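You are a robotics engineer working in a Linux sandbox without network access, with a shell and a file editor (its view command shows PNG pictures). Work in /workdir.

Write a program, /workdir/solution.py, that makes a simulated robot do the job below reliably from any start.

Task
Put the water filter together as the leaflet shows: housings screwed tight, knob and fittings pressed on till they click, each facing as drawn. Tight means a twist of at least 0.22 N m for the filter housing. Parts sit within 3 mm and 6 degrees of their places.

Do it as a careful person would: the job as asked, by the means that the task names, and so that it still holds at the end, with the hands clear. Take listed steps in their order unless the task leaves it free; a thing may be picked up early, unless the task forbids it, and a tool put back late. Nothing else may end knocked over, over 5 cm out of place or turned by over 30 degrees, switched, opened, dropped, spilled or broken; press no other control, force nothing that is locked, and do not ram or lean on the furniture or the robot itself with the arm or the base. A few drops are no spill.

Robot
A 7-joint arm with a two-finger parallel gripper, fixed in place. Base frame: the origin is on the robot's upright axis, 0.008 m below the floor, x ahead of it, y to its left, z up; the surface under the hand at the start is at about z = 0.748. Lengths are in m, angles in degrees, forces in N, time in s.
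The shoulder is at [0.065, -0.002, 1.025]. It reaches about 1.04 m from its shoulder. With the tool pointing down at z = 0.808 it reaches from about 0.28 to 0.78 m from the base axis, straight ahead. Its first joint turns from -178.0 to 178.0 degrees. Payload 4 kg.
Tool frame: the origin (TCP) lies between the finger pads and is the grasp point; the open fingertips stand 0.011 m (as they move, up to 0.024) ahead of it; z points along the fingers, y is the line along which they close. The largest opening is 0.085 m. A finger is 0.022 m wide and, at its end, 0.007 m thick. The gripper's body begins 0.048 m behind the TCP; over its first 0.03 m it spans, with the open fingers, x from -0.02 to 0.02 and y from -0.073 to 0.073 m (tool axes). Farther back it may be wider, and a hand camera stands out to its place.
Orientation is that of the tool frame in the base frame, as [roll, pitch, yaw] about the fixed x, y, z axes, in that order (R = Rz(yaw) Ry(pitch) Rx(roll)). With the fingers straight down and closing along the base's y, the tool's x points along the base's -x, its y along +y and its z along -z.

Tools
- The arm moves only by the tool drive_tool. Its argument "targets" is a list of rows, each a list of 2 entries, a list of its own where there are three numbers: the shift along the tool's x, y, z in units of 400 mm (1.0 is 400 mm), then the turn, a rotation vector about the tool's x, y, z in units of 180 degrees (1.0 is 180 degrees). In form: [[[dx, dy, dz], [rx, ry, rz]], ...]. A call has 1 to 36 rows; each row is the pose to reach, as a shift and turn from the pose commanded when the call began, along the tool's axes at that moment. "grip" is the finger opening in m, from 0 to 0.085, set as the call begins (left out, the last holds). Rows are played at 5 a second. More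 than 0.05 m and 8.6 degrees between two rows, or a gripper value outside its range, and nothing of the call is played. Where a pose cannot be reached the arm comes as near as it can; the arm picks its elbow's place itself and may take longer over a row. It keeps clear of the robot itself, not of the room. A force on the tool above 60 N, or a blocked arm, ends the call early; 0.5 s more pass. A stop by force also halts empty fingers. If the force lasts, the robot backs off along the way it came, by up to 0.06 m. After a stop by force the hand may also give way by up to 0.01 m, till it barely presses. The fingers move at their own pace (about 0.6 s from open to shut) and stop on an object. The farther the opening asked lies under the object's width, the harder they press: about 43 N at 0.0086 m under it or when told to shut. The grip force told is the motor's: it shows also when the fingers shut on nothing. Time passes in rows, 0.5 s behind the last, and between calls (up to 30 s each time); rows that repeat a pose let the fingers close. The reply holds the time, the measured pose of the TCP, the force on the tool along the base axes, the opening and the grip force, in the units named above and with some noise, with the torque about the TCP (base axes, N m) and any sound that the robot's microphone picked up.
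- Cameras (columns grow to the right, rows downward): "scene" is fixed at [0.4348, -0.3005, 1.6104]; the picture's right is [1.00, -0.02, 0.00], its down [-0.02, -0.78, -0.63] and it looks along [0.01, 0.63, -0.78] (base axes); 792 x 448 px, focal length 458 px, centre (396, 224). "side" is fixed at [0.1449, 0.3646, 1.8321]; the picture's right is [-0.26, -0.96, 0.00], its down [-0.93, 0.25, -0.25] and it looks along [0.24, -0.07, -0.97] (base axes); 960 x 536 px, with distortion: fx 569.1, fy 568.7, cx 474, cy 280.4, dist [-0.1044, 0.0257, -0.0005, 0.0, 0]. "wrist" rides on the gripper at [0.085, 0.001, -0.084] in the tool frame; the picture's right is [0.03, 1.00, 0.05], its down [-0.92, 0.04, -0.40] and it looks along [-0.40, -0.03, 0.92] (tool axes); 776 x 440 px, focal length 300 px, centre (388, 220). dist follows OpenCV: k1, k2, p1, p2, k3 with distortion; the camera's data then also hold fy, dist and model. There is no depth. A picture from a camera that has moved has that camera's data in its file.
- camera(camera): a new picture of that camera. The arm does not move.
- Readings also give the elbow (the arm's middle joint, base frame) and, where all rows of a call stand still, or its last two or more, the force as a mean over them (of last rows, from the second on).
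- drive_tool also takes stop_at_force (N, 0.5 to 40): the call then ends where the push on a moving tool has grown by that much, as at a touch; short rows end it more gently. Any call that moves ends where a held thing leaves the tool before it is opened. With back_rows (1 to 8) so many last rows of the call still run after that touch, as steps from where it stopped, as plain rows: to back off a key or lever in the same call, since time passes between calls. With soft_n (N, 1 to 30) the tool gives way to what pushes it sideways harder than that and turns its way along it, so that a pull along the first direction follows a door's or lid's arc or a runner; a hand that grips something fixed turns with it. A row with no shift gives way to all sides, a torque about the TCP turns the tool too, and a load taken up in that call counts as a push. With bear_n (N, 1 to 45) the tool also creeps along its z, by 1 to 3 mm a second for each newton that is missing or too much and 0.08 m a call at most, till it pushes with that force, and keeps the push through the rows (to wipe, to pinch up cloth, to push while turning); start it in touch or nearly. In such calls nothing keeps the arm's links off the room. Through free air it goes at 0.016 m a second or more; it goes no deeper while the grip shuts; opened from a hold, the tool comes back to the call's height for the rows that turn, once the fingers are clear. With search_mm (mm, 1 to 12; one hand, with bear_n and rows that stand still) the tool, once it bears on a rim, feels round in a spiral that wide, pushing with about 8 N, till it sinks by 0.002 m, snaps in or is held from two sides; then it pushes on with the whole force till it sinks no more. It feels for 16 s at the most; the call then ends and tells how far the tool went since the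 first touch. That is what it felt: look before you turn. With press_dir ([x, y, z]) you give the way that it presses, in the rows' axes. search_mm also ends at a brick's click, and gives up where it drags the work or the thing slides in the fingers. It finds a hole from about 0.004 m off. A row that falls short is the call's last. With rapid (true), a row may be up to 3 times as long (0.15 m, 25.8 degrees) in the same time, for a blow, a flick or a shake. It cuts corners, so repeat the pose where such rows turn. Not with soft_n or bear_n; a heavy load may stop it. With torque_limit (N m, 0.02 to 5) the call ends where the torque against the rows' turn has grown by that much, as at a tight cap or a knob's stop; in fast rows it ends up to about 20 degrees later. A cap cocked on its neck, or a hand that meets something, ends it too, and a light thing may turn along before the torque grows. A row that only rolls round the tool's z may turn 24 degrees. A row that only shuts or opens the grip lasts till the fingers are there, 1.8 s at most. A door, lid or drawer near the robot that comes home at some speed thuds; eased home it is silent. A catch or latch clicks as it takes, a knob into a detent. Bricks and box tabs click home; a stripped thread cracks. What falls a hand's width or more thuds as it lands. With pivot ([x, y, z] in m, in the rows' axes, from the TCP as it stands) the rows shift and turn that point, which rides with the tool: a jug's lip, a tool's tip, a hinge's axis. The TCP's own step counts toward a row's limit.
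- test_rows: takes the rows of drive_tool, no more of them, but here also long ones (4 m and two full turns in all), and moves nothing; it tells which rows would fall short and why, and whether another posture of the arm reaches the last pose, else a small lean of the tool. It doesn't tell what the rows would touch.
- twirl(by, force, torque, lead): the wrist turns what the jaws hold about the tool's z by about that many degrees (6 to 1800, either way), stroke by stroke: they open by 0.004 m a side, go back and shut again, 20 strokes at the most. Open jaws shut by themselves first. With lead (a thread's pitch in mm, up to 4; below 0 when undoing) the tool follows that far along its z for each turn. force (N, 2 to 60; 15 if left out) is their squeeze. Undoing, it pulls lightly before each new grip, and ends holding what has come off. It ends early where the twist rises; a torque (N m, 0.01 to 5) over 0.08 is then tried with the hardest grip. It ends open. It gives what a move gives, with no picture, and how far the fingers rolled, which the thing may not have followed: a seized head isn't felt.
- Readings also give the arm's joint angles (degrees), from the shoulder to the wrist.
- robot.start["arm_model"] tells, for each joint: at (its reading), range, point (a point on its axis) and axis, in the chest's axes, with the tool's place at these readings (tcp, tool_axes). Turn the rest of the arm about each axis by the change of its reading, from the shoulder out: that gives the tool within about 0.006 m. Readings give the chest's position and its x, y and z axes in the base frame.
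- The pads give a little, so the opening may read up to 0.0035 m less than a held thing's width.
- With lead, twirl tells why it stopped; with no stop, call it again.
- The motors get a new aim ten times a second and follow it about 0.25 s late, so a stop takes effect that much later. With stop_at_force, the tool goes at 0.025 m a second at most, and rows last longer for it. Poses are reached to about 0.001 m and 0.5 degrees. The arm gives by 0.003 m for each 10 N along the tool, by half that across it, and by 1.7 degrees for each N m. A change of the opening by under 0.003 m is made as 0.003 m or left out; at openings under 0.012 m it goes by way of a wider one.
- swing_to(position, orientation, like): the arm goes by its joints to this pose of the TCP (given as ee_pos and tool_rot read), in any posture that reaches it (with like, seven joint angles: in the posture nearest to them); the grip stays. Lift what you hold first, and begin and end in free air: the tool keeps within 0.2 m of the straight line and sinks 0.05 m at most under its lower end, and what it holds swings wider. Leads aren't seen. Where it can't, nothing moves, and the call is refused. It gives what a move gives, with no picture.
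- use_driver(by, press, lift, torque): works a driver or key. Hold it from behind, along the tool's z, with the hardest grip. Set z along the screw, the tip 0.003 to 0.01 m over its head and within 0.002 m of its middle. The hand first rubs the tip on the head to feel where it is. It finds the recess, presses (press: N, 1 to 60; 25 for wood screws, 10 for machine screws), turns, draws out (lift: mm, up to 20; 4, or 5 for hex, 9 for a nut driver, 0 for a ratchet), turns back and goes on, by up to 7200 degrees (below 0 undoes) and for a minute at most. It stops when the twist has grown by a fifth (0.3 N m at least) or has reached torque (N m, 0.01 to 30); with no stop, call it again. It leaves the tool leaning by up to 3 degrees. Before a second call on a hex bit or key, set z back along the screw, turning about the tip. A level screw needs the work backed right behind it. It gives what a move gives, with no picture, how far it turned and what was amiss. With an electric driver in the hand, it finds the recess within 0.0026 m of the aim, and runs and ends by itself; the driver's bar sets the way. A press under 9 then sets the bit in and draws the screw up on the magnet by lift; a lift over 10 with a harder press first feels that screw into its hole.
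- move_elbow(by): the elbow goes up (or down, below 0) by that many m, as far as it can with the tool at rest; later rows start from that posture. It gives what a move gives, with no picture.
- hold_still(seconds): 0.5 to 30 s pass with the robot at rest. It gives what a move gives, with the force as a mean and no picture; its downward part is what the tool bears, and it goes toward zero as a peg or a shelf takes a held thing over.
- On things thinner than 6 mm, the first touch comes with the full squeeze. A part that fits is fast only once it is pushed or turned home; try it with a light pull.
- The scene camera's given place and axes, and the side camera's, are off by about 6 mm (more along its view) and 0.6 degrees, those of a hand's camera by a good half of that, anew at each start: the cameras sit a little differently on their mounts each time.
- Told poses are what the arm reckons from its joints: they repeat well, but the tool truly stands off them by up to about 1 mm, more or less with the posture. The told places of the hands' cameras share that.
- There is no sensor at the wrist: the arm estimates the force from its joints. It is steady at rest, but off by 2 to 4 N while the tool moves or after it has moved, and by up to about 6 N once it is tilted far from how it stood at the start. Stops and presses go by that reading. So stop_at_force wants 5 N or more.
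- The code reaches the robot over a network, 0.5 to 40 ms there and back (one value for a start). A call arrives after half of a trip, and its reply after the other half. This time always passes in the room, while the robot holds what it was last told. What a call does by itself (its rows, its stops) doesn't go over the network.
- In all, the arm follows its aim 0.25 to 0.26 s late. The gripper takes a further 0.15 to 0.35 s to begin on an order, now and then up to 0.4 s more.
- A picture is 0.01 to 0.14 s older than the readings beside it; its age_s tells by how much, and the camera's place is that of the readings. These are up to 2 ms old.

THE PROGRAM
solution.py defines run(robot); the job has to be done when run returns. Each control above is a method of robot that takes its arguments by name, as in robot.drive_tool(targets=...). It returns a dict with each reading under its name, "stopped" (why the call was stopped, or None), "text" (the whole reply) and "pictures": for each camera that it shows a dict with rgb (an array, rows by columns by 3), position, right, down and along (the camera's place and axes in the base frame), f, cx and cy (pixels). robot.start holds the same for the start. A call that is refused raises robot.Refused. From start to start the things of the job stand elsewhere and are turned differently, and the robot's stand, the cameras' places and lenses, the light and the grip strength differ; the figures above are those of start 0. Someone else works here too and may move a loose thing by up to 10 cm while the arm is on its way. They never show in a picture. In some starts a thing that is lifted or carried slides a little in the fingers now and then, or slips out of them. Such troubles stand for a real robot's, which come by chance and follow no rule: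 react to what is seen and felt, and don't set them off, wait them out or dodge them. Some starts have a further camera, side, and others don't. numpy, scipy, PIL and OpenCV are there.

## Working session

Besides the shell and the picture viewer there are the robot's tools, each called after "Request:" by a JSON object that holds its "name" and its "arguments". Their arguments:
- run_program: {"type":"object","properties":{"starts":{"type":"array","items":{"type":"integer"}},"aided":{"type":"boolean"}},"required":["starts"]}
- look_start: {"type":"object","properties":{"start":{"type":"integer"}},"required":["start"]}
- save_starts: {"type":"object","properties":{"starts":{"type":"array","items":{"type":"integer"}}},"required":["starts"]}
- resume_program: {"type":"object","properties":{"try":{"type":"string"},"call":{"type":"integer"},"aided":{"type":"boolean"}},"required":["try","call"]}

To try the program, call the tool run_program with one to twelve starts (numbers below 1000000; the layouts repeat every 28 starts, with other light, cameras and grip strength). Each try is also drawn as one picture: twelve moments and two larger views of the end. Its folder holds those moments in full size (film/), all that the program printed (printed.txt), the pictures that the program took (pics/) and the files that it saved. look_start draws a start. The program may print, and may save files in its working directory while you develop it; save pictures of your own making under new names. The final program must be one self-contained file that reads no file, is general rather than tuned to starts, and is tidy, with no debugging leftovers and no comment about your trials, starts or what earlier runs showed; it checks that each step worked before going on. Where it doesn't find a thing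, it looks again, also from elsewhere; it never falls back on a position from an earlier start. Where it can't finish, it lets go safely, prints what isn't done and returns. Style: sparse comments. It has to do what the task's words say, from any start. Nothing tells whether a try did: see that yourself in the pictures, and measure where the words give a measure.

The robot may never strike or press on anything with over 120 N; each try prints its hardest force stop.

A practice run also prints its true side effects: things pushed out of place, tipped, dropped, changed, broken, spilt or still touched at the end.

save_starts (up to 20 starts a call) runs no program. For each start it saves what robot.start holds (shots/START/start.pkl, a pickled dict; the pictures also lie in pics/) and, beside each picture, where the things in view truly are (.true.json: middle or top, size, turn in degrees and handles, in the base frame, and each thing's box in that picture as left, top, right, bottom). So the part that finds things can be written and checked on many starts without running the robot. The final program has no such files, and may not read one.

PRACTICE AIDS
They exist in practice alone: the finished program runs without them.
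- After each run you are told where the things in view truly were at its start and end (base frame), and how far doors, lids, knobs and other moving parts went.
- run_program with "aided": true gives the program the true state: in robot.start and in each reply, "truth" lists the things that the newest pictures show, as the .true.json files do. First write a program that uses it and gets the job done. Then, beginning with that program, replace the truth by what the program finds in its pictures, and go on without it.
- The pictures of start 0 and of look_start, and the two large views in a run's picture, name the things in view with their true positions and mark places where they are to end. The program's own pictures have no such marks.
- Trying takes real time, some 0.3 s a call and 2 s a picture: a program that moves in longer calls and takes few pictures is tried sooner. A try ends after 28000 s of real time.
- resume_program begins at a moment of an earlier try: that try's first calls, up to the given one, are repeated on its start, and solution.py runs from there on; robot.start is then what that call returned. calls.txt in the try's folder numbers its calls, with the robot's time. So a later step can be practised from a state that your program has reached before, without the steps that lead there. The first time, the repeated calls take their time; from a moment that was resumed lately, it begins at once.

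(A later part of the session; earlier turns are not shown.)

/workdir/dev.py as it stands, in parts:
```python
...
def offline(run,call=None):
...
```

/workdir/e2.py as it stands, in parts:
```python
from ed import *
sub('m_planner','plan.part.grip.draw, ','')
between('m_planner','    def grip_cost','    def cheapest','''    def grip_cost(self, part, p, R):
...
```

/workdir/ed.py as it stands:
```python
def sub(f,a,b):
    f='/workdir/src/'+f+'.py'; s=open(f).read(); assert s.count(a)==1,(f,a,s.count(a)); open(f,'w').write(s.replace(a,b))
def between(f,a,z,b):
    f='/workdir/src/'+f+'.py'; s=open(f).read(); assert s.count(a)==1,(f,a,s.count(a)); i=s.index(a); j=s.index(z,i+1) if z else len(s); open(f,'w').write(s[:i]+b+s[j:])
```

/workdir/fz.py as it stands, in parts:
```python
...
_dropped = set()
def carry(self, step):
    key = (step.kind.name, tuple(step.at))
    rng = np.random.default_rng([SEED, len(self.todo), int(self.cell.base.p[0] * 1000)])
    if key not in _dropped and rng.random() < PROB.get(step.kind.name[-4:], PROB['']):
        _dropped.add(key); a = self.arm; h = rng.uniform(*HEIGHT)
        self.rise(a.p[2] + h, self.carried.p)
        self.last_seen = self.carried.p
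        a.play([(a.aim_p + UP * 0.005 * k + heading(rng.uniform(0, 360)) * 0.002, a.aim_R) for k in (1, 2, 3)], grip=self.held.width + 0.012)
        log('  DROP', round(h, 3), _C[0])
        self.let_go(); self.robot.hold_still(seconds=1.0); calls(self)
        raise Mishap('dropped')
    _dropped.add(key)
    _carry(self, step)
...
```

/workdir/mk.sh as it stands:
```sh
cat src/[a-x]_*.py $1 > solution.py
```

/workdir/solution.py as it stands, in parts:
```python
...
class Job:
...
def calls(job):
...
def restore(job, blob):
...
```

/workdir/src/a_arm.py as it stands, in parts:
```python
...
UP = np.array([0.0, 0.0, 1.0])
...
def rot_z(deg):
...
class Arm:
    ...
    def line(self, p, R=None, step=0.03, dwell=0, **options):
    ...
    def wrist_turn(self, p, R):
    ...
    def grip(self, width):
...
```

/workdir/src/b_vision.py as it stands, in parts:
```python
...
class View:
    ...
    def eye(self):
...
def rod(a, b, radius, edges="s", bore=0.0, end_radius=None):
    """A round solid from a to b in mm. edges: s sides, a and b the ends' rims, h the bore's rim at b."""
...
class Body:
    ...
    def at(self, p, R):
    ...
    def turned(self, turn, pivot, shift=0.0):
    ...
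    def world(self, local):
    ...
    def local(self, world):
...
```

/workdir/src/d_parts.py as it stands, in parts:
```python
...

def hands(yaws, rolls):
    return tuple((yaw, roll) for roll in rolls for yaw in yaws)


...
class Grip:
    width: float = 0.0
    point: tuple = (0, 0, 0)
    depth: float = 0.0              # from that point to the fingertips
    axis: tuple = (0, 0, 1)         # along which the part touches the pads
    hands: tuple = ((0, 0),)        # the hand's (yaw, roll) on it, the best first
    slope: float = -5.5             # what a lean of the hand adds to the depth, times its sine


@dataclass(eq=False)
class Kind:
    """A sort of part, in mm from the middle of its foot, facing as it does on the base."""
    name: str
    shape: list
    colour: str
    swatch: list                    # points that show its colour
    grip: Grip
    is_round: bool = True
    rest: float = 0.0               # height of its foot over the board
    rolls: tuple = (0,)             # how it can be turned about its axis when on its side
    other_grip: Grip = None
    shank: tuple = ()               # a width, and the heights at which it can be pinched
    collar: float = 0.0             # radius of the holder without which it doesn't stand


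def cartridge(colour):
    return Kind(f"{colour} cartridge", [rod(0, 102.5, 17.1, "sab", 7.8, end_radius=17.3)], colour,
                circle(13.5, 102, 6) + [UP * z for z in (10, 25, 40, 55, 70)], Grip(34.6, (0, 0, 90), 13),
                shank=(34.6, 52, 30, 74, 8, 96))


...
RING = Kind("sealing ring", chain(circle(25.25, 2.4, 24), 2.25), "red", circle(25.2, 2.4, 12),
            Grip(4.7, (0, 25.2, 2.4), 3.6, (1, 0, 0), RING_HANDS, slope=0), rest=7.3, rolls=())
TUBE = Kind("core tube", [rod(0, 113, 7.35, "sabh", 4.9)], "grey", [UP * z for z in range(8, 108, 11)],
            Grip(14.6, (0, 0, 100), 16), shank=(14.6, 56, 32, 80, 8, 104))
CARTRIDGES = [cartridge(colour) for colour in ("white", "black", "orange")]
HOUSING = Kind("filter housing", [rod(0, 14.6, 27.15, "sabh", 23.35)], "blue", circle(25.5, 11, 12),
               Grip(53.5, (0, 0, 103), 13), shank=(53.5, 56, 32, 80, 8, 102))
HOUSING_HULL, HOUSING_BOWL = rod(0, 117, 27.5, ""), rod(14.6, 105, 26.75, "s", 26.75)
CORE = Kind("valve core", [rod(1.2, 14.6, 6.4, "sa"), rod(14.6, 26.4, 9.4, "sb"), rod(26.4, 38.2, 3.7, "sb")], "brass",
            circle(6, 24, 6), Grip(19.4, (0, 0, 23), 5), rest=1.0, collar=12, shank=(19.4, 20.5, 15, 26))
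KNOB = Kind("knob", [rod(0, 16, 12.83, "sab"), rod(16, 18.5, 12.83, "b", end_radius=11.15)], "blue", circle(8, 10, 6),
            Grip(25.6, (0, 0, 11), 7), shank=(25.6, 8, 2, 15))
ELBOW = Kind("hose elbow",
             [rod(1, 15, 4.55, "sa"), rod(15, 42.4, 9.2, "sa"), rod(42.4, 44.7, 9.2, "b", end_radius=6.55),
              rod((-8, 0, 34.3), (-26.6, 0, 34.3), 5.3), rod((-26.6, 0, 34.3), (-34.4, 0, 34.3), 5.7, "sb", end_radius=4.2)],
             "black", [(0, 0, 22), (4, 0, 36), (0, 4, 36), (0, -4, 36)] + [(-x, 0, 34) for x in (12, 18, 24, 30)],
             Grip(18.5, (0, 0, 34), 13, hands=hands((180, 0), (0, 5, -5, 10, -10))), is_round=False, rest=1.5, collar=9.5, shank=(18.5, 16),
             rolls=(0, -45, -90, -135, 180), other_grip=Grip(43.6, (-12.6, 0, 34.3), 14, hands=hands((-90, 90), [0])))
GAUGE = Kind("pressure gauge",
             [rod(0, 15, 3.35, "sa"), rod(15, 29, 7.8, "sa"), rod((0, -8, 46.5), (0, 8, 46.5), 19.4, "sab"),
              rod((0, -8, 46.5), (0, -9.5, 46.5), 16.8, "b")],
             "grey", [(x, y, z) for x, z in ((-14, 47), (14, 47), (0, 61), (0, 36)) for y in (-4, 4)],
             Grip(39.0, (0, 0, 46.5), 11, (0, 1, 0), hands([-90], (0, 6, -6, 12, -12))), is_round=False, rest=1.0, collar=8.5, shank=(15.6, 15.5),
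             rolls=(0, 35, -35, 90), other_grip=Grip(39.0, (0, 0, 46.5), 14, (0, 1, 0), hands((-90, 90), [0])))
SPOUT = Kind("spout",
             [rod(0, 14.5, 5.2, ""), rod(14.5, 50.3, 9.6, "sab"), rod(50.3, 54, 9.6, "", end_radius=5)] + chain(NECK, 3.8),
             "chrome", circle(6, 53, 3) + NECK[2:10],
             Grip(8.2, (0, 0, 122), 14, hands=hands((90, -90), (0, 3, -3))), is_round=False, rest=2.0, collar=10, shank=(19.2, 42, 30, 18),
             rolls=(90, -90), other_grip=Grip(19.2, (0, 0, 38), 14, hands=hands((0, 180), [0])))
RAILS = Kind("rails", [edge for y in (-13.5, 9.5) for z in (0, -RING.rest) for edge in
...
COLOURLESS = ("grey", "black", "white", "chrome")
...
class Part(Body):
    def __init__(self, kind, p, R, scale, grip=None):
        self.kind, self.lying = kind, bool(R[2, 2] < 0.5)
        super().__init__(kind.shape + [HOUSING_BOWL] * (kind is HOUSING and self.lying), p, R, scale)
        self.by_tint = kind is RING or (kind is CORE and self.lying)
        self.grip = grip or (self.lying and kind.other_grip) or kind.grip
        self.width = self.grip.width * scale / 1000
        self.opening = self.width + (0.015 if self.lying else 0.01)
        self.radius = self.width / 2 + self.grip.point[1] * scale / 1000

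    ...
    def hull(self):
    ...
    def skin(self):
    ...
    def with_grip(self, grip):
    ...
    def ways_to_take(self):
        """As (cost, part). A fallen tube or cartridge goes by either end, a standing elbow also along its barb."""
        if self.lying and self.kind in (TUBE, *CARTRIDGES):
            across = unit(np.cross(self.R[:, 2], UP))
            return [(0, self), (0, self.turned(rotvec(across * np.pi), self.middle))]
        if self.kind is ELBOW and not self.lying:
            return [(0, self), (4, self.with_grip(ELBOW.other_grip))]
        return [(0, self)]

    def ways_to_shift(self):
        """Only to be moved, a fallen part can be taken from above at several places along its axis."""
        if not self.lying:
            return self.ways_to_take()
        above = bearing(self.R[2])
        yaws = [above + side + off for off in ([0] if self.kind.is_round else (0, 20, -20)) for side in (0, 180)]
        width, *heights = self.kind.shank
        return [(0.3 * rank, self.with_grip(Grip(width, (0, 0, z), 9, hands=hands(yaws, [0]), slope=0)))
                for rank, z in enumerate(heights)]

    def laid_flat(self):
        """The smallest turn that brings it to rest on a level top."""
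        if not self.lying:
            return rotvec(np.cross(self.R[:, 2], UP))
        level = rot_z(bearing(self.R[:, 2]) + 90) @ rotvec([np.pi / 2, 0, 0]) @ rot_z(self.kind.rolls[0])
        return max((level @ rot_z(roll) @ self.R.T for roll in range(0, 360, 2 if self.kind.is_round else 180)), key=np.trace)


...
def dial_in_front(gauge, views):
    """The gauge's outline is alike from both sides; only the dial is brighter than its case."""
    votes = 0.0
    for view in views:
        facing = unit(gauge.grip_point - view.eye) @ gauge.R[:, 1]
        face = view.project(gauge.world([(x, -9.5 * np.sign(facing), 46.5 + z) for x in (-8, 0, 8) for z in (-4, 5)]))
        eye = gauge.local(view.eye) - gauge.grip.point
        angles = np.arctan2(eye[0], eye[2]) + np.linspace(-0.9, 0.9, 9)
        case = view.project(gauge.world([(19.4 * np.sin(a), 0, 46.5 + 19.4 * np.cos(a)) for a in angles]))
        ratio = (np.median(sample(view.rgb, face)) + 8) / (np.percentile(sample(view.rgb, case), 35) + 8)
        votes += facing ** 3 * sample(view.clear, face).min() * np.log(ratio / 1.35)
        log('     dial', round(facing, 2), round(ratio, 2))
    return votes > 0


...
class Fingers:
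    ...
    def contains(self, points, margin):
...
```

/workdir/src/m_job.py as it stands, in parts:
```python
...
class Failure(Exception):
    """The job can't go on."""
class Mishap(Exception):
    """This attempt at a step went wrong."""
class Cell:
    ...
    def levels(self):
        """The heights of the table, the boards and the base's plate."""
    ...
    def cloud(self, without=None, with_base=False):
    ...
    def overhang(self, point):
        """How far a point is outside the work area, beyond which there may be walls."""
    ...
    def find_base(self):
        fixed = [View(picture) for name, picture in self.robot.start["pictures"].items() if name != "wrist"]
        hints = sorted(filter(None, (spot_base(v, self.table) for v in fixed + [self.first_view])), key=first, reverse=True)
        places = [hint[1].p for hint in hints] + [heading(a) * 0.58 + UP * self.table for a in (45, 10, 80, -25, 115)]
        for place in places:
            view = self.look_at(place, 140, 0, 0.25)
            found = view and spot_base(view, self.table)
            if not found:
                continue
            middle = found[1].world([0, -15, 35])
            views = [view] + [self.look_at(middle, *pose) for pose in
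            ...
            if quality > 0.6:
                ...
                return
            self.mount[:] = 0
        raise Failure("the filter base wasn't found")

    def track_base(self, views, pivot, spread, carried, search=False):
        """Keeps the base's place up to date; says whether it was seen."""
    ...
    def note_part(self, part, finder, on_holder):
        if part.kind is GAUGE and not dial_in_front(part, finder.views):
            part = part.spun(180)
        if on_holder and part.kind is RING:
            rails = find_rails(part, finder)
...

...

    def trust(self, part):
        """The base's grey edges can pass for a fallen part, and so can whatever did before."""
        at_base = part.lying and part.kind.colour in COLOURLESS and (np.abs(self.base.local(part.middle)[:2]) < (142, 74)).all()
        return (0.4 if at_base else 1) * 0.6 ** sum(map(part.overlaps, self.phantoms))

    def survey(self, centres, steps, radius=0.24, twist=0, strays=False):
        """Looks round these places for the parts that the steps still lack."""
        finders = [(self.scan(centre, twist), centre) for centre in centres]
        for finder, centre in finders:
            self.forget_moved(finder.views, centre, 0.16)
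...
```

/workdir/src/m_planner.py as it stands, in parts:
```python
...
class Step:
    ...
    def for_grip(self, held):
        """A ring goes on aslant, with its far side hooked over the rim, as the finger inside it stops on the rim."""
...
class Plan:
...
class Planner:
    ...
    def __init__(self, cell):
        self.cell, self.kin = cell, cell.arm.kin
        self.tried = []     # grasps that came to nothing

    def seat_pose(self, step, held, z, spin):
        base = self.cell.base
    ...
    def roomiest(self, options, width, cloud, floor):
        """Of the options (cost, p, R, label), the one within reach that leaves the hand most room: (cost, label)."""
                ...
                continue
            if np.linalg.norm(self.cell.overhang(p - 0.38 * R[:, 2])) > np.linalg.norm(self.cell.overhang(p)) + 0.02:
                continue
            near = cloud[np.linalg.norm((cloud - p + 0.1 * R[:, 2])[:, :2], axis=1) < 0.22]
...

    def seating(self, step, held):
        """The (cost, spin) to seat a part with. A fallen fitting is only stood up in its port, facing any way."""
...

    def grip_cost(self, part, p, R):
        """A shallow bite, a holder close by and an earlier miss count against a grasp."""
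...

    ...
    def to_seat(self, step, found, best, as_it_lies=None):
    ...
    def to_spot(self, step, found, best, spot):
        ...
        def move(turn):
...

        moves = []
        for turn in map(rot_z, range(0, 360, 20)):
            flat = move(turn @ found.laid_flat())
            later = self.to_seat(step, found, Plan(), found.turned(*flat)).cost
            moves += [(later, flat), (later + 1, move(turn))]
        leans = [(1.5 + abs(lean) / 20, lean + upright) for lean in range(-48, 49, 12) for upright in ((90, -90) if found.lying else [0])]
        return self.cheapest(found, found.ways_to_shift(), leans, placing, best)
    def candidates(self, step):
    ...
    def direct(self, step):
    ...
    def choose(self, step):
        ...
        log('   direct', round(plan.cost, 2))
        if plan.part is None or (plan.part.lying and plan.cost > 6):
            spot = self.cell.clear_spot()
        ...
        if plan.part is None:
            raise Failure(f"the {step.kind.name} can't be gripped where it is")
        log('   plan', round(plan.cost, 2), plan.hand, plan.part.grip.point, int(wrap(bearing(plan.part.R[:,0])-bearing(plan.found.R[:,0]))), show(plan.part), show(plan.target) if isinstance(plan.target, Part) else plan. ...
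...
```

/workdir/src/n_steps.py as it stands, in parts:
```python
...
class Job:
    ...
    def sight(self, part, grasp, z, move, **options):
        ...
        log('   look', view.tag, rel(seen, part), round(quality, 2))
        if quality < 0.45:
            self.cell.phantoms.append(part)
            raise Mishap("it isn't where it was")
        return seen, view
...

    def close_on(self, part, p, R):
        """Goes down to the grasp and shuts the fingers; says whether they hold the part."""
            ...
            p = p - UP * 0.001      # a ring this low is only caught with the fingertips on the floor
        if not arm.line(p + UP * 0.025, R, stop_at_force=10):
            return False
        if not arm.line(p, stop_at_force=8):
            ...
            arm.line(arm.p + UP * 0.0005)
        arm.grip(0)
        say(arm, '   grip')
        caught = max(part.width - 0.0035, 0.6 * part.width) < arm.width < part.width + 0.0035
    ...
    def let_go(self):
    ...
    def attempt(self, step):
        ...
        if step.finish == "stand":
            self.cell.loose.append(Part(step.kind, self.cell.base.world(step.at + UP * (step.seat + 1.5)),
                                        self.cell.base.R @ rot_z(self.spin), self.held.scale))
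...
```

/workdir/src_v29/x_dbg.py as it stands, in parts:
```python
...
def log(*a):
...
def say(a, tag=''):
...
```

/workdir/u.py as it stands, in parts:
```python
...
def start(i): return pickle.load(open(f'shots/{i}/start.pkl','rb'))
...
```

View /workdir/v/z.png

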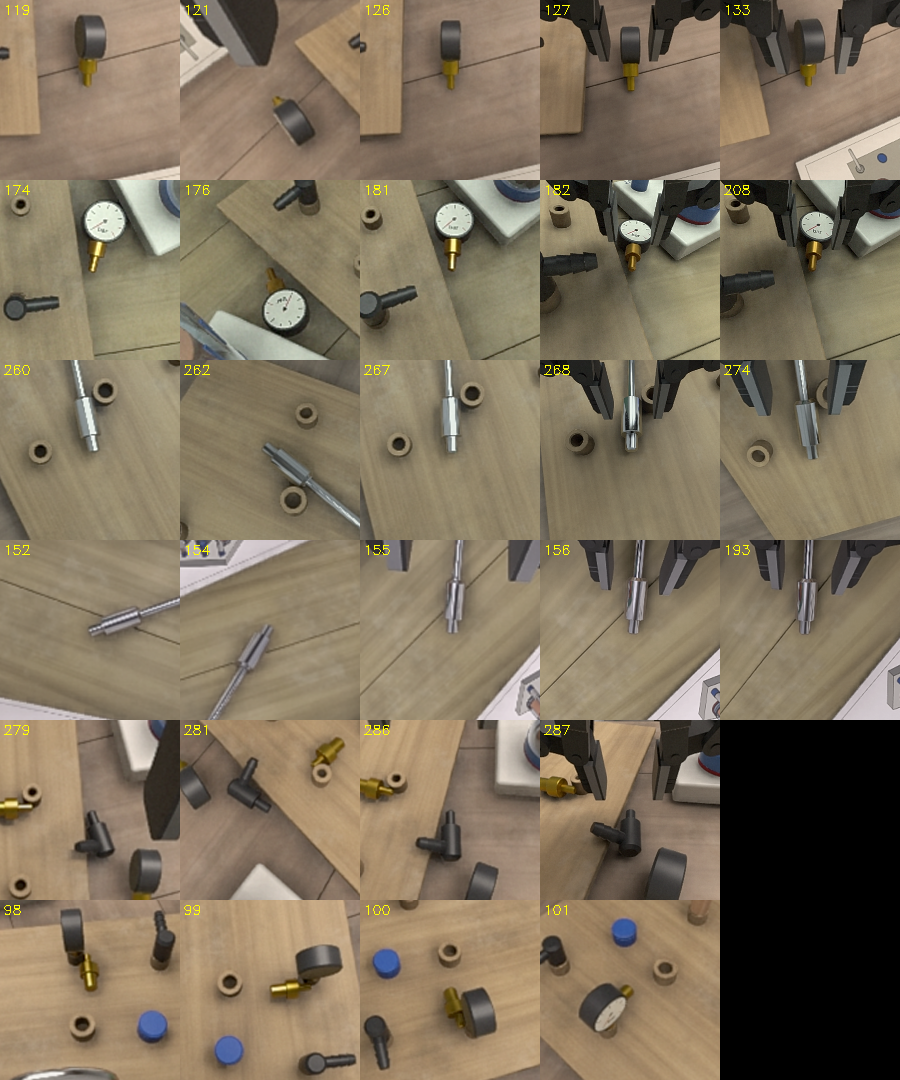

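```bash
cd /workdir && cat > e5.py <<'E'
from ed import *
sub('d_parts',"    other_grip: Grip = None\n    shank: tuple = ()               # a width, and the heights at which it can be pinched\n",
 "    fallen_grips: tuple = ()\n    pinches: tuple = ()             # (height, width) where it can be taken just to move it\n    fallen_shape: tuple = ()        # what shows only when it lies\n")
sub('d_parts',"shank=(34.6, 52, 30, 74, 8, 96))","pinches=along(34.6, 52, 30, 74, 8, 96))")
sub('d_parts',"shank=(14.6,","pinches=along(14.6,")
sub('d_parts',"shank=(53.5, 56, 32, 80, 8, 102))","pinches=along(53.5, 56, 32, 80, 8, 102),\n               fallen_shape=(rod(14.6, 105, 26.75, \"s\", 26.75),))")
sub('d_parts','HOUSING_HULL, HOUSING_BOWL = rod(0, 117, 27.5, ""), rod(14.6, 105, 26.75, "s", 26.75)\n','HOUSING_HULL = rod(0, 117, 27.5, "")\n')
sub('d_parts',"kind.shape + [HOUSING_BOWL] * (kind is HOUSING and self.lying)","[*kind.shape, *kind.fallen_shape] if self.lying else kind.shape")
sub('d_parts',", shank=(19.4, 20.5, 15, 26))",",\n            pinches=along(19.4, 20.5, 15, 26, 10) + along(12.8, 2))")
sub('d_parts',"shank=(25.6,","pinches=along(25.6,")
sub('d_parts'," shank=(18.5, 16),","")
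sub('d_parts'," shank=(15.6, 15.5),","")
sub('d_parts'," shank=(19.2, 42, 30, 18),","")
sub('d_parts',"other_grip=Grip(43.6, (-12.6, 0, 34.3), 14, hands=hands((-90, 90), [0])))","pinches=along(18.5, 16) + along(9.1, 2),\n             fallen_grips=(Grip(43.6, (-12.6, 0, 34.3), 14, hands=hands((-90, 90, -83, 83, -97, 97), [0])),\n                           Grip(18.5, (0, 0, 34), 13, hands=hands((180, 0), [0]))))")
sub('d_parts',"other_grip=Grip(39.0, (0, 0, 46.5), 14, (0, 1, 0), hands((-90, 90), [0])))","pinches=along(15.6, 15.5) + along(6.7, 2),\n             fallen_grips=(Grip(39.0, (0, 0, 46.5), 14, (0, 1, 0), hands((-90, 90), [0])),\n                           Grip(17.5, (0, 0, 46.5), 14, hands=hands((0, 180), [0]))))")
sub('d_parts',"other_grip=Grip(19.2, (0, 0, 38), 14, hands=hands((0, 180), [0])))","pinches=along(19.2, 42, 30, 18, 52), fallen_shape=(rod(0, 14.5, 5.2, \"sa\"),),\n             fallen_grips=(Grip(19.2, (0, 0, 38), 14, hands=hands((0, 180, 6, 174, -6, 186), [0])),))")
sub('d_parts',"        self.grip = grip or (self.lying and kind.other_grip) or kind.grip\n","        self.grip = grip or kind.grip\n")
sub('d_parts',"self.opening = self.width + (0.015 if self.lying else 0.01)","self.opening = self.width + self.grip.room / 1000")
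sub('d_parts',"times its sine\n","times its sine\n    room: float = 10.0              # how much wider the fingers open\n")
between('d_parts',"        if self.kind is ELBOW and not self.lying:","    def ways_to_shift",'''        if self.lying and self.kind.fallen_grips:
            return [(0, self.with_grip(grip)) for grip in self.kind.fallen_grips]
        return [(0, self)] + [(4, self.with_grip(ELBOW.fallen_grips[0]))] * (self.kind is ELBOW)

''')
between('d_parts',"        width, *heights","    def laid_flat",'''        return [(0.4 * rank, self.with_grip(Grip(width, (0, 0, z), 9, hands=hands(yaws, [0]), slope=0, room=7)))
                for rank, (z, width) in enumerate(self.kind.pinches)]

''')
sub('d_parts',"return votes > 0","return votes >= 0")
sub('n_steps',"if part.kind is GAUGE and not dial","if part.kind is GAUGE and not part.lying and not dial")
sub('n_steps','''        if quality < 0.45:
            self.cell.phantoms.append(part)
''','''        if quality < (0.3 if part.lying else 0.45):
            self.cell.phantoms += [part] * (quality < 0.3)
''')
between('m_job','    def trust(','    def survey','''    def trust(self, part):
        """The base's grey edges can pass for a fallen part, and so can whatever did before."""
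        if np.linalg.norm(self.overhang(part.middle)) > 0.04:
            return 0.0
        at_base = part.lying and part.kind.colour in COLOURLESS and (np.abs(self.base.local(part.middle)[:2]) < (145, 75)).all()
        letdowns = sum(other.kind is part.kind and np.linalg.norm(other.middle - part.middle) < 0.04 for other in self.phantoms)
        return (0.4 if at_base else 1) * 0.6 ** letdowns

''')
sub('m_job','''        if on_holder and part.kind is RING:''','''        if part.lying:
            gripped = np.abs(part.local(part.skin)[:, 2] - part.ways_to_take()[0][1].grip.point[2]) < 14
            gap = min(part.skin[gripped, 2].min() - self.levels, key=abs)
            part = part.at(part.p - UP * gap * (gap < 0.003 and abs(part.R[2, 2]) < 0.09), part.R)
        if on_holder and part.kind is RING:''')
sub('m_planner','''            if np.linalg.norm(self.cell.overhang(p - 0.38 * R[:, 2])) > np.linalg.norm(self.cell.overhang(p)) + 0.02:
''','''            tcp, *others = (np.linalg.norm(self.cell.overhang(p + R @ at)) for at in ((0, 0, 0), (0, 0, -0.38), (0.09, 0, -0.1)))
            if max(others) > tcp + 0.02:
''')
sub('m_planner','''            raise Failure(f"the {step.kind.name} can't be gripped where it is")''','''            self.cell.phantoms += self.candidates(step)
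            self.cell.loose = [part for part in self.cell.loose if part.kind is not step.kind]
            raise Mishap("it can't be gripped where it is")''')
sub('n_steps',"""wasn't found")

    def attempt""","""wasn't found where it can be gripped")

    def attempt""")
between('n_steps','''        if not arm.line(p + UP * 0.025, R, stop_at_force=10):
            return False''','        arm.grip(0)\n        say(arm, \'   grip','''        if not any(self.reach_down(p + R[:, 1] * aside, R) for aside in ((0, 0.003, -0.003) if part.lying else [0])):
            return False
''')
sub('n_steps','    def close_on(','''    def reach_down(self, p, R):
        arm = self.arm
        if not arm.line(p + UP * 0.025, R, stop_at_force=10):
            return False
        if arm.line(p, stop_at_force=8):
            return True
        say(arm, '   touch %.1f' % (1000 * (arm.p[2] - p[2])))
        short = arm.p[2] - p[2]
        arm.line(arm.p + UP * (0.0005 if short < 0.0025 else 0.004))
        return short < 0.0025

    def close_on(''')
sub('m_planner','''            later = self.to_seat(step, found, Plan(), found.turned(*flat)).cost
''','''            later = self.to_seat(step, found, Plan(12), found.turned(*flat)).cost
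''')
between('m_planner','        moves = []\n','        leans = [(1.5','''        turns = [rot_z(yaw) for yaw in range(0, 360, 15)]
        later = np.array([self.to_seat(step, found, Plan(20), found.turned(*move(turn @ found.laid_flat()))).cost for turn in turns])
        later += 0.08 * (np.roll(later, 1) + np.roll(later, -1))
        log('   later', np.round(later).astype(int))
        moves = [(cost + extra, move(turn @ tip)) for cost, turn in zip(later, turns) if cost < 20
                 for extra, tip in ((0, found.laid_flat()), (1, np.eye(3)))]
''')
E
python e5.py; timeout 570 python t30.py 'valve|elbow|gauge|spout' | tr -s ' ' | sed 's/\.[0-9]\{5,\}//' | cut -c1-170; python loc.py 030_start20 'orange|knob' 3
```

```text
Traceback (most recent call last):
  File "/workdir/t30.py", line 1, in <module>
    from dev import *
  File "/workdir/dev.py", line 2, in <module>
    for _f in sorted(glob.glob('/workdir/src/[a-w]_*.py')): exec(compile(open(_f).read(),_f,'exec'))
                                                            ~~~~^^^^^^^^^^^^^^^^^^^^^^^^^^^^^^^^^^^^
  File "/workdir/src/d_parts.py", line 58, in <module>
    Grip(14.6, (0, 0, 100), 16), pinches=along(14.6, 56, 32, 80, 8, 104))
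                                         ^^^^^
NameError: name 'along' is not defined
Traceback (most recent call last):
  File "/workdir/loc.py", line 2, in <module>
    from dev import *
  File "/workdir/dev.py", line 2, in <module>
    for _f in sorted(glob.glob('/workdir/src/[a-w]_*.py')): exec(compile(open(_f).read(),_f,'exec'))
                                                            ~~~~^^^^^^^^^^^^^^^^^^^^^^^^^^^^^^^^^^^^
  File "/workdir/src/d_parts.py", line 58, in <module>
    Grip(14.6, (0, 0, 100), 16), pinches=along(14.6, 56, 32, 80, 8, 104))
                                         ^^^^^
NameError: name 'along' is not defined
```

```bash
cd /workdir && sed -i 's/\balong(\([0-9]\)/pinches(\1/g' src/d_parts.py && python - <<'E'
from ed import *
sub('d_parts','def hands(yaws','''def pinches(width, *heights):
    return tuple((z, width) for z in heights)


def hands(yaws''')
E
timeout 570 python t30.py 'valve|elbow|gauge|spout' | tr -s ' ' | sed 's/\.[0-9]\{5,\}//; s/ 20\b/ -/g' | cut -c1-150; python loc.py 030_start20 'orange|knob' 5
```

```text
10 805 valve core direct inf later [23 23 23 23 23 23 19 6 5 10 22 23 23 23 23 23 22 9 5 5 5 8 22 23] plan 15.65 (90, -90, 0) (0, 0, -.5) 177 (687,39,
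10 1344 pressure gauge direct inf later [23 23 23 23 22 4 1 1 3 22 23 23 23 23 23 23 23 23 22 2 5 22 23 23] plan 3.22 (-126, 90, 0) (0, 0, 15.5) 0 (75
10 1381 spout direct 1.63 plan 1.63 (180, 56, 0) (0, 0, 38) 0 (743,-19,762.7 y-99 t86.1) 40 0s
10 1748 hose elbow direct inf later [13 1 5 22 23 23 23 23 23 23 22 6 1 0 2 15 23 23 23 23 23 23 23 23] plan 3.03 (-83, 90, 0) (0, 0, 16) 0 (690,78,77
13 1487 valve core direct 21.21 later [23 23 23 - 18 6 7 22 23 23 23 23 22 7 5 5 5 6 18 23 23 23 23 23] plan 8.39 (90, -78, 0) (0, 0, 15) -180 (696,12
14 809 valve core direct 3.73 plan 3.73 (0, 32, 0) (0, 0, 23) 139 (651,83,755.6 y54 t81.3) 280 0s
14 1169 pressure gauge direct 1.4 plan 1.4 (-90, 48, 0) (0, 0, 46.5) 0 (630,184,759.1 y167 t91.9) 340 0s
14 1262 spout direct inf later [22 4 2 2 13 22 23 23 23 23 23 23 23 23 15 3 3 11 22 23 23 23 23 23] plan 3.25 (-177, 90, 0) (0, 0, 42) 0 (766,32,741.8
14 1477 hose elbow direct inf later [23 23 23 23 23 15 3 3 12 22 23 23 23 23 23 23 19 3 3 14 23 23 23 23] plan 14.08 (129, 126, 0) (0, 0, 2) 0 (591,19
15 1080 valve core direct inf later [23 23 23 23 23 19 6 5 8 22 23 23 23 23 23 22 7 5 6 18 23 23 23 23] plan 6.73 (89, -90, 0) (0, 0, -.5) 179 (587,33
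orange cartridge 391.6 call 225 plan0.83/0 L59=.36 !was229 
 ora[.31,.31,.09]63 (-373,50,14 t0) plan0.83/0 L64=.98 L65=.91 w37.0.... 
knob 1088.1 call 577 plan1.06/8 L108=.86 L109=.01 !was583 
 kno[.64,.64,.36]113 (395,-15,14 t0) plan1.95/8 L114=.82 L115=.87 w27.1 !dropped611 
 kno[.63,.63,.32]119 (396,-18,14 t0) plan2.15/8 L120=.89 L121=.92 w27.7..
```

```bash
cd /workdir && cat > rs2.py <<'E'
# rs2.py run:call ... [x.py] ["code"] : one solution.py that resumes any of these states
import sys,base64,subprocess,pickle,re
subprocess.run(['sh','mk.sh']); s=open('solution.py').read(); D={}; rest=''
for a in sys.argv[1:]:
    m=re.fullmatch(r'(\w+):(\d+)',a)
    if not m: rest+=open(a).read() if a.endswith('.py') else a+'\n'; continue
    d='runs/'+m.group(1); t=[float(l.split()[1]) for l in open(d+'/calls.txt') if l.split()[0]==m.group(2)][0]
    D[t]=(base64.b64encode(open(d+'/start.pkl','rb').read()),base64.b64encode(open(f'{d}/state{m.group(2)}.pkl','rb').read()),int(m.group(2)))
s+='''
CASES=%r
def print(*a): log('  PRINT', *a)
Job.begin=lambda job: restore(job,BLOB)
_run2=run
def run(robot):
    global START,BLOB
    START,BLOB,_C[0]=CASES[min(CASES,key=lambda t:abs(t-robot.start['t']))]
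    _run2(robot)
_next=Job.next_step; _fresh=[1]
def next_step(self):
    lost=[s for s in self.todo if sum(p.kind is s.kind for p in self.cell.loose)<sum(t.kind is s.kind for t in self.todo)]
    if _fresh and _fresh.pop() and lost:
        if '_dropped' in globals(): _dropped.add((lost[0].kind.name,tuple(lost[0].at)))
        return lost[0]
    return _next(self)
Job.next_step=next_step
'''%D
open('solution.py','w').write(s+rest)
E
python rs2.py 030_start17:663 030_start20:810 030_start19:781 fz.py; python -c "import solution"
```

```text
(no output)
```

Request:
{"name": "resume_program", "arguments": {"try": "030_start19", "call": 781}}

```text
start 19: the program crashed; ended at 1449 s after 1 calls; force stops 0; side effects: none; picture: runs/031_start19/film.png
truly, at the start (base frame, m): filter base middle [0.374, 0.447, 0.769], turned -30.0 degrees; sealing ring middle [0.163, 0.795, 0.771], turned -110.0 degrees; core tube middle [0.091, 0.726, 0.818], turned 136.0 degrees; white sediment cartridge middle [0.021, 0.628, 0.813], turned -92.0 degrees; sealing ring middle [0.228, 0.747, 0.771], turned 50.0 degrees; core tube middle [0.173, 0.663, 0.818], turned 6.0 degrees; black carbon cartridge middle [0.092, 0.603, 0.813], turned -125.0 degrees; sealing ring middle [0.288, 0.694, 0.771], turned -138.0 degrees; core tube middle [0.205, 0.603, 0.818], turned -67.0 degrees; orange ceramic cartridge middle [0.146, 0.551, 0.813], turned 120.0 degrees; valve core middle [0.612, 0.253, 0.781], turned 59.0 degrees; filter housing middle [0.497, 0.167, 0.82], turned -150.0 degrees; filter housing middle [0.568, 0.15, 0.82], turned -136.0 degrees; filter housing middle [0.647, 0.117, 0.82], turned 47.0 degrees; hose elbow middle [0.603, 0.352, 0.786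], turned -28.0 degrees; pressure gauge middle [0.548, 0.254, 0.795], turned 126.0 degrees
truly, at the end (base frame, m): filter base middle [0.375, 0.448, 0.769], turned -31.0 degrees; sealing ring middle [0.389, 0.473, 0.777], turned 109.0 degrees; core tube middle [0.46, 0.43, 0.831], turned -16.0 degrees; white sediment cartridge middle [0.319, 0.515, 0.826], turned -3.0 degrees; sealing ring middle [0.459, 0.43, 0.777], turned -155.0 degrees; core tube middle [0.32, 0.515, 0.831], turned 174.0 degrees; black carbon cartridge middle [0.389, 0.473, 0.826], turned 93.0 degrees; sealing ring middle [0.319, 0.516, 0.777], turned 81.0 degrees; core tube middle [0.39, 0.472, 0.831], turned -167.0 degrees; orange ceramic cartridge middle [0.46, 0.43, 0.826], turned -2.0 degrees; valve core middle [0.389, 0.392, 0.796], turned -56.0 degrees; filter housing middle [0.319, 0.515, 0.837], turned -30.0 degrees; filter housing middle [0.39, 0.472, 0.837], turned 161.0 degrees; filter housing middle [0.46, 0.43, 0.837], turned -27.0 degrees; hose elbow middle [0.603, 0.352, 0.786], turned -28.0 degrees; pressure gauge middle [0.319, 0.435, 0.81], turned -32.0 degrees
Traceback (most recent call last):
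  File "solution.py", line 1937, in run
    _run2(robot)
    ~~~~~^^^^^^^
  File "solution.py", line 1912, in run
    _run(r)
    ~~~~^^^
  File "solution.py", line 1868, in run
    Job(robot).run()
    ~~~~~~~~~~~~~~^^
  File "solution.py", line 1855, in run
    log(step.kind.name, self.arm.reply['t'], 'call', calls(self))
    ~~~^^^^^^^^^^^^^^^^^^^^^^^^^^^^^^^^^^^^^^^^^^^^^^^^^^^^^^^^^^
  File "solution.py", line 1874, in log
    with open('log.txt', 'a') as f: print(*a, file=f)
                                    ~~~~~^^^^^^^^^^^^
TypeError: print() got an unexpected keyword argument 'file'
```

Request:
{"name": "resume_program", "arguments": {"try": "030_start17", "call": 663}}

```text
start 17: the program crashed; ended at 1164 s after 1 calls; force stops 0; side effects: wf valve was dropped, not set down; picture: runs/032_start17/film.png
truly, at the start (base frame, m): filter base middle [0.32, 0.49, 0.758], turned -42.0 degrees; sealing ring middle [0.066, 0.812, 0.76], turned -141.0 degrees; core tube middle [-0.006, 0.694, 0.809], turned -88.0 degrees; white sediment cartridge middle [0.019, 0.589, 0.803], turned 95.0 degrees; sealing ring middle [0.136, 0.766, 0.76], turned -126.0 degrees; core tube middle [0.058, 0.653, 0.809], turned 143.0 degrees; black carbon cartridge middle [-0.06, 0.618, 0.803], turned -150.0 degrees; sealing ring middle [0.216, 0.722, 0.76], turned -122.0 degrees; core tube middle [0.14, 0.606, 0.809], turned -94.0 degrees; orange ceramic cartridge middle [0.084, 0.555, 0.803], turned -49.0 degrees; valve core middle [0.596, 0.348, 0.77], turned -49.0 degrees; filter housing middle [0.449, 0.31, 0.81], turned 122.0 degrees; filter housing middle [0.493, 0.252, 0.81], turned -141.0 degrees; filter housing middle [0.561, 0.2,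 0.81], turned 38.0 degrees; hose elbow middle [0.614, 0.443, 0.775], turned -50.0 degrees; pressure gauge middle [0.546, 0.388, 0.786], turned -50.0 degrees
truly, at the end (base frame, m): filter base middle [0.32, 0.491, 0.758], turned -42.0 degrees; sealing ring middle [0.403, 0.455, 0.766], turned -132.0 degrees; core tube middle [0.403, 0.456, 0.823], turned -41.0 degrees; white sediment cartridge middle [0.275, 0.57, 0.817], turned -179.0 degrees; sealing ring middle [0.275, 0.57, 0.766], turned -75.0 degrees; core tube middle [0.339, 0.513, 0.823], turned -58.0 degrees; black carbon cartridge middle [0.339, 0.513, 0.817], turned -11.0 degrees; sealing ring middle [0.339, 0.513, 0.766], turned -82.0 degrees; core tube middle [0.275, 0.57, 0.823], turned 65.0 degrees; orange ceramic cartridge middle [0.403, 0.455, 0.817], turned 110.0 degrees; valve core middle [0.569, 0.38, 0.76], turned -141.0 degrees; filter housing middle [0.275, 0.57, 0.829], turned -147.0 degrees; filter housing middle [0.339, 0.513, 0.829], turned 27.0 degrees; filter housing middle [0.403, 0.456, 0.829], turned -167.0 degrees; hose elbow middle [0.614, 0.443, 0.775], turned -50.0 degrees; pressure gauge middle [0.552, 0.52, 0.75], turned -142.0 degrees
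Traceback (most recent call last):
  File "solution.py", line 1937, in run
    _run2(robot)
    ~~~~~^^^^^^^
  File "solution.py", line 1912, in run
    _run(r)
    ~~~~^^^
  File "solution.py", line 1868, in run
    Job(robot).run()
    ~~~~~~~~~~~~~~^^
  File "solution.py", line 1855, in run
    log(step.kind.name, self.arm.reply['t'], 'call', calls(self))
    ~~~^^^^^^^^^^^^^^^^^^^^^^^^^^^^^^^^^^^^^^^^^^^^^^^^^^^^^^^^^^
  File "solution.py", line 1874, in log
    with open('log.txt', 'a') as f: print(*a, file=f)
                                    ~~~~~^^^^^^^^^^^^
TypeError: print() got an unexpected keyword argument 'file'
```

Request:
{"name": "resume_program", "arguments": {"try": "030_start20", "call": 810}}

```text
start 20: the program crashed; ended at 1718 s after 1 calls; force stops 0; side effects: none; picture: runs/033_start20/film.png
truly, at the start (base frame, m): filter base middle [0.429, 0.376, 0.758], turned -38.0 degrees; sealing ring middle [0.304, 0.792, 0.76], turned -148.0 degrees; core tube middle [0.182, 0.734, 0.81], turned -166.0 degrees; white sediment cartridge middle [0.183, 0.598, 0.805], turned 78.0 degrees; sealing ring middle [0.351, 0.711, 0.76], turned -126.0 degrees; core tube middle [0.233, 0.664, 0.81], turned 56.0 degrees; black carbon cartridge middle [0.204, 0.513, 0.805], turned -170.0 degrees; sealing ring middle [0.395, 0.642, 0.76], turned -130.0 degrees; core tube middle [0.274, 0.587, 0.81], turned 5.0 degrees; orange ceramic cartridge middle [0.149, 0.663, 0.805], turned -128.0 degrees; valve core middle [0.621, 0.152, 0.771], turned 151.0 degrees; filter housing middle [0.493, 0.136, 0.812], turned 78.0 degrees; filter housing middle [0.53, 0.066, 0.812], turned -158.0 degrees; filter housing middle [0.595,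 -0.015, 0.812], turned -51.0 degrees; hose elbow middle [0.675, 0.256, 0.776], turned -57.0 degrees; pressure gauge middle [0.599, 0.208, 0.787], turned -57.0 degrees
truly, at the end (base frame, m): filter base middle [0.431, 0.375, 0.758], turned -38.0 degrees; sealing ring middle [0.518, 0.345, 0.766], turned 161.0 degrees; core tube middle [0.518, 0.345, 0.824], turned 17.0 degrees; white sediment cartridge middle [0.381, 0.453, 0.818], turned -160.0 degrees; sealing ring middle [0.449, 0.399, 0.766], turned 102.0 degrees; core tube middle [0.381, 0.453, 0.824], turned -132.0 degrees; black carbon cartridge middle [0.449, 0.4, 0.818], turned 101.0 degrees; sealing ring middle [0.381, 0.453, 0.766], turned 20.0 degrees; core tube middle [0.449, 0.399, 0.824], turned -113.0 degrees; orange ceramic cartridge middle [0.517, 0.344, 0.818], turned 134.0 degrees; valve core middle [0.439, 0.314, 0.787], turned -93.0 degrees; filter housing middle [0.381, 0.453, 0.831], turned -9.0 degrees; filter housing middle [0.449, 0.399, 0.831], turned -104.0 degrees; filter housing middle [0.518, 0.345, 0.831], turned -10.0 degrees; hose elbow middle [0.675, 0.256, 0.776], turned -57.0 degrees; pressure gauge middle [0.591, 0.29, 0.744], turned 101.0 degrees
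Traceback (most recent call last):
  File "solution.py", line 1937, in run
    _run2(robot)
    ~~~~~^^^^^^^
  File "solution.py", line 1912, in run
    _run(r)
    ~~~~^^^
  File "solution.py", line 1868, in run
    Job(robot).run()
    ~~~~~~~~~~~~~~^^
  File "solution.py", line 1855, in run
    log(step.kind.name, self.arm.reply['t'], 'call', calls(self))
    ~~~^^^^^^^^^^^^^^^^^^^^^^^^^^^^^^^^^^^^^^^^^^^^^^^^^^^^^^^^^^
  File "solution.py", line 1874, in log
    with open('log.txt', 'a') as f: print(*a, file=f)
                                    ~~~~~^^^^^^^^^^^^
TypeError: print() got an unexpected keyword argument 'file'
```

```bash
cd /workdir && sed -i "s/as f: print(\*a, file=f)/as f: f.write(' '.join(map(str, a)) + '\\\\n')/" src/x_dbg.py && python rs2.py 030_start17:663 030_start20:810 030_start19:781 fz.py; cd /tmp && python -c "
import sys; sys.path.insert(0,'/workdir'); import solution; solution.print('a',1); print(open('log.txt').read())"
```

```text
  PRINT a 1
```

Request:
{"name": "resume_program", "arguments": {"try": "030_start19", "call": 781}}

```text
start 19: the program crashed; ended at 1670 s after 85 calls; force stops 0; side effects: none; picture: runs/034_start19/film.png
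truly, at the start (base frame, m): filter base middle [0.374, 0.447, 0.769], turned -30.0 degrees; sealing ring middle [0.163, 0.795, 0.771], turned -110.0 degrees; core tube middle [0.091, 0.726, 0.818], turned 136.0 degrees; white sediment cartridge middle [0.021, 0.628, 0.813], turned -92.0 degrees; sealing ring middle [0.228, 0.747, 0.771], turned 50.0 degrees; core tube middle [0.173, 0.663, 0.818], turned 6.0 degrees; black carbon cartridge middle [0.092, 0.603, 0.813], turned -125.0 degrees; sealing ring middle [0.288, 0.694, 0.771], turned -138.0 degrees; core tube middle [0.205, 0.603, 0.818], turned -67.0 degrees; orange ceramic cartridge middle [0.146, 0.551, 0.813], turned 120.0 degrees; valve core middle [0.612, 0.253, 0.781], turned 59.0 degrees; filter housing middle [0.497, 0.167, 0.82], turned -150.0 degrees; filter housing middle [0.568, 0.15, 0.82], turned -136.0 degrees; filter housing middle [0.647, 0.117, 0.82], turned 47.0 degrees; hose elbow middle [0.603, 0.352, 0.786], turned -28.0 degrees; pressure gauge middle [0.548, 0.254, 0.795], turned 126.0 degrees
truly, at the end (base frame, m): filter base middle [0.375, 0.448, 0.769], turned -31.0 degrees; sealing ring middle [0.389, 0.473, 0.777], turned 109.0 degrees; core tube middle [0.46, 0.43, 0.831], turned -16.0 degrees; white sediment cartridge middle [0.319, 0.515, 0.826], turned -3.0 degrees; sealing ring middle [0.459, 0.43, 0.777], turned -155.0 degrees; core tube middle [0.32, 0.515, 0.831], turned 174.0 degrees; black carbon cartridge middle [0.389, 0.473, 0.826], turned 93.0 degrees; sealing ring middle [0.319, 0.516, 0.777], turned 81.0 degrees; core tube middle [0.39, 0.472, 0.831], turned -167.0 degrees; orange ceramic cartridge middle [0.46, 0.43, 0.826], turned -2.0 degrees; filter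 housing middle [0.319, 0.515, 0.837], turned -30.0 degrees; filter housing middle [0.39, 0.472, 0.837], turned 161.0 degrees; filter housing middle [0.46, 0.43, 0.837], turned -27.0 degrees; hose elbow middle [0.603, 0.352, 0.786], turned -28.0 degrees; pressure gauge middle [0.319, 0.435, 0.81], turned -32.0 degrees; swan-neck spout middle [0.471, 0.349, 0.858], turned 51.0 degrees
Traceback (most recent call last):
  File "solution.py", line 1937, in run
    _run2(robot)
    ~~~~~^^^^^^^
  File "solution.py", line 1912, in run
    _run(r)
    ~~~~^^^
  File "solution.py", line 1868, in run
    Job(robot).run()
    ~~~~~~~~~~~~~~^^
  File "solution.py", line 1856, in run
    self.assemble(step)
    ~~~~~~~~~~~~~^^^^^^
  File "solution.py", line 1964, in assemble
    try: _asm0(self, step)
         ~~~~~^^^^^^^^^^^^
  File "solution.py", line 1835, in assemble
    if self.attempt(step):
       ~~~~~~~~~~~~^^^^^^
  File "solution.py", line 1808, in attempt
    plan = self.planner.choose(step)
  File "solution.py", line 1402, in choose
    plan = self.to_spot(step, found, plan, spot)
  File "solution.py", line 1380, in to_spot
    later += 0.08 * (np.roll(later, 1) + np.roll(later, -1))
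numpy._core._exceptions._UFuncOutputCastingError: Cannot cast ufunc 'add' output from dtype('float64') to dtype('int64') with casting rule 'same_kind'
```

```bash
cd /workdir && sed -i 's/Plan(20)/Plan(20.0)/' src/m_planner.py; python loc.py 034_start19 spout 6; tail -7 runs/034_start19/log.txt | cut -c1-120; grep plan runs/034_start19/log.txt | tail -1; cat > t31.py <<'E'
from dev import *
job=offline('034_start19'); c=job.cell; P=job.planner
for kind in (SPOUT,ELBOW):
  step=[s for s in job.todo if s.kind is kind][0]; out=[]
  for spin in range(-180,180,20):
    part=Part(kind,c.base.world(step.at+UP*31),c.base.R@rot_z(spin),c.base.scale); c.loose=[part]
    out.append('%d:%.0f'%(spin,P.direct(step).cost))
  print(*out)
E
python t31.py
```

```text
spout 1449.5 call 782 
 spo[.34,.34,.34]4 (403,-45,31 t99) plan4.55/90A L9=.73 L10=.71 w19.2 set-2.9 
 spo[.34,.34,.31]14 (40,184,10 t90) plan2.24/48 L15=.58 L16=.42 w19.6.
   base 17 [-0.6 -0.1] -0.0 0.95 [ -59.8 -135.1]
     held 0.5,-0.7,-0.2/0.2,0.4,-0.3 0.71 2.0,-0.8,-2.0/-4.8,3.9,-4.8 0.72
   base 18 [ 0.3 -0.2] -0.0 0.86 [ -49.2 -127.2]
   down [0. 0.] 33.3 e 0.5 0.8 0.7 F -0.9 5.8 -1.4 w 19.6 37.5
   direct inf
   clutter [0.072 0.067 0.061 0.057 0.062 0.054 0.066 0.057 0.067 0.06  0.066 0.061
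 0.064 0.062 0.064 0.062 0.067 0.06 ]
   plan 2.24 (174, 48, 0) (0, 0, 38) 0 (505,583,756.7 y-102 t90.7) 100
-180:5 -160:7 -140:9 -120:13 -100:inf -80:inf -60:inf -40:inf -20:7 0:4 20:7 40:inf 60:inf 80:inf 100:inf 120:inf 140:10 160:7
-180:inf -160:inf -140:inf -120:inf -100:inf -80:12 -60:9 -40:9 -20:9 0:7 20:6 40:14 60:14 80:inf 100:21 120:inf 140:inf 160:13
```

```bash
cd /workdir && cat > e5.py <<'E'
from ed import *
between('m_planner','    def seating(','    def grip_cost','''    def stood_up(self, step, spin):
        base = self.cell.base
        return Part(step.kind, base.world(step.at + UP * (step.seat + 1.5)), base.R @ rot_z(spin), base.scale)

    def retaking(self, step):
        """A fallen fitting is first stood up in its port. For each way it can face there, the cost to take it again."""
        key = step.kind, len(self.cell.fitted)
        if key not in self.retakes:
            parts = {spin: self.stood_up(step, spin) for spin in range(0, 360, 10)}
            self.retakes[key] = {spin: self.to_seat(step, part, Plan()).cost / 5 for spin, part in parts.items()
                                 if not any(other.hull.contains(part.skin, 4).any() for other in self.cell.mounted)}
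        return self.retakes[key]

    def seating(self, step, held):
        """The (cost, spin) to seat a part with."""
        cell, options = self.cell, []
        spins = dict.fromkeys(range(0, 360, 10), 0) if step.kind.is_round else self.retaking(step) if held.lying else {0: 0}
        step = step.for_grip(held)
        for spin, cost in spins.items():
            p, R = self.seat_pose(step, held, step.release, spin)
            cost += 0.3 * (1 + R[:, 0] @ cell.base.R[:, 1])
            options.append((cost + 2 * (step.finish == "screw" and abs(cell.arm.wrist_turn(p, R)) > 90), p, R, spin))
        return self.roomiest(options, held.width + 0.008, cell.cloud(), cell.levels[2])

''')
sub('m_planner','came to nothing\n','came to nothing\n        self.retakes = {}\n')
sub('m_planner','plan.cost > 6)','plan.cost > 7)')
between('n_steps','            self.cell.loose.append(Part(step','            self.let_go()\n            return False\n        if step.finish == "click"','            self.cell.loose.append(self.planner.stood_up(step, self.spin))\n')
E
python e5.py; timeout 570 python t30.py 'elbow|gauge|spout' | tr -s ' ' | sed 's/\.[0-9]\{5,\}//; s/ 2[0-9]\b/-/g' | cut -c1-100,160-; python rs2.py 030_start17:663 030_start20:810 030_start19:781 fz.py
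```

```text
10 1344 pressure gauge direct inf later [23---- 4 1 1 3---------- 2 5---] plan 3.22 (-126, 90, 0) (05 t100.1) 9s
10 1381 spout direct 1.28 plan 1.28 (180, 56, 0) (0, 0, 38) 0 (743,-19,762.7 y-99 t86.1) 50 2s
10 1748 hose elbow direct inf later [14 2 5-------- 7 1 1 3 15--------] plan 3.7 (-83, 90, 0) (0, 0, 20s
14 1169 pressure gauge direct 1.5 plan 1.5 (-90, 48, 0) (0, 0, 46.5) 0 (630,184,759.1 y167 t91.9) 34
14 1262 spout direct inf later [22 3 1 2 11--------- 13 2 2 11------] plan 2.63 (-177, 90, 0) (0, 0,0) 6s
14 1477 hose elbow direct inf later [23---- 15 3 2 12------- 18 3 3 14----] plan 13.84 (129, 126, 0)t90.3) 22s
```

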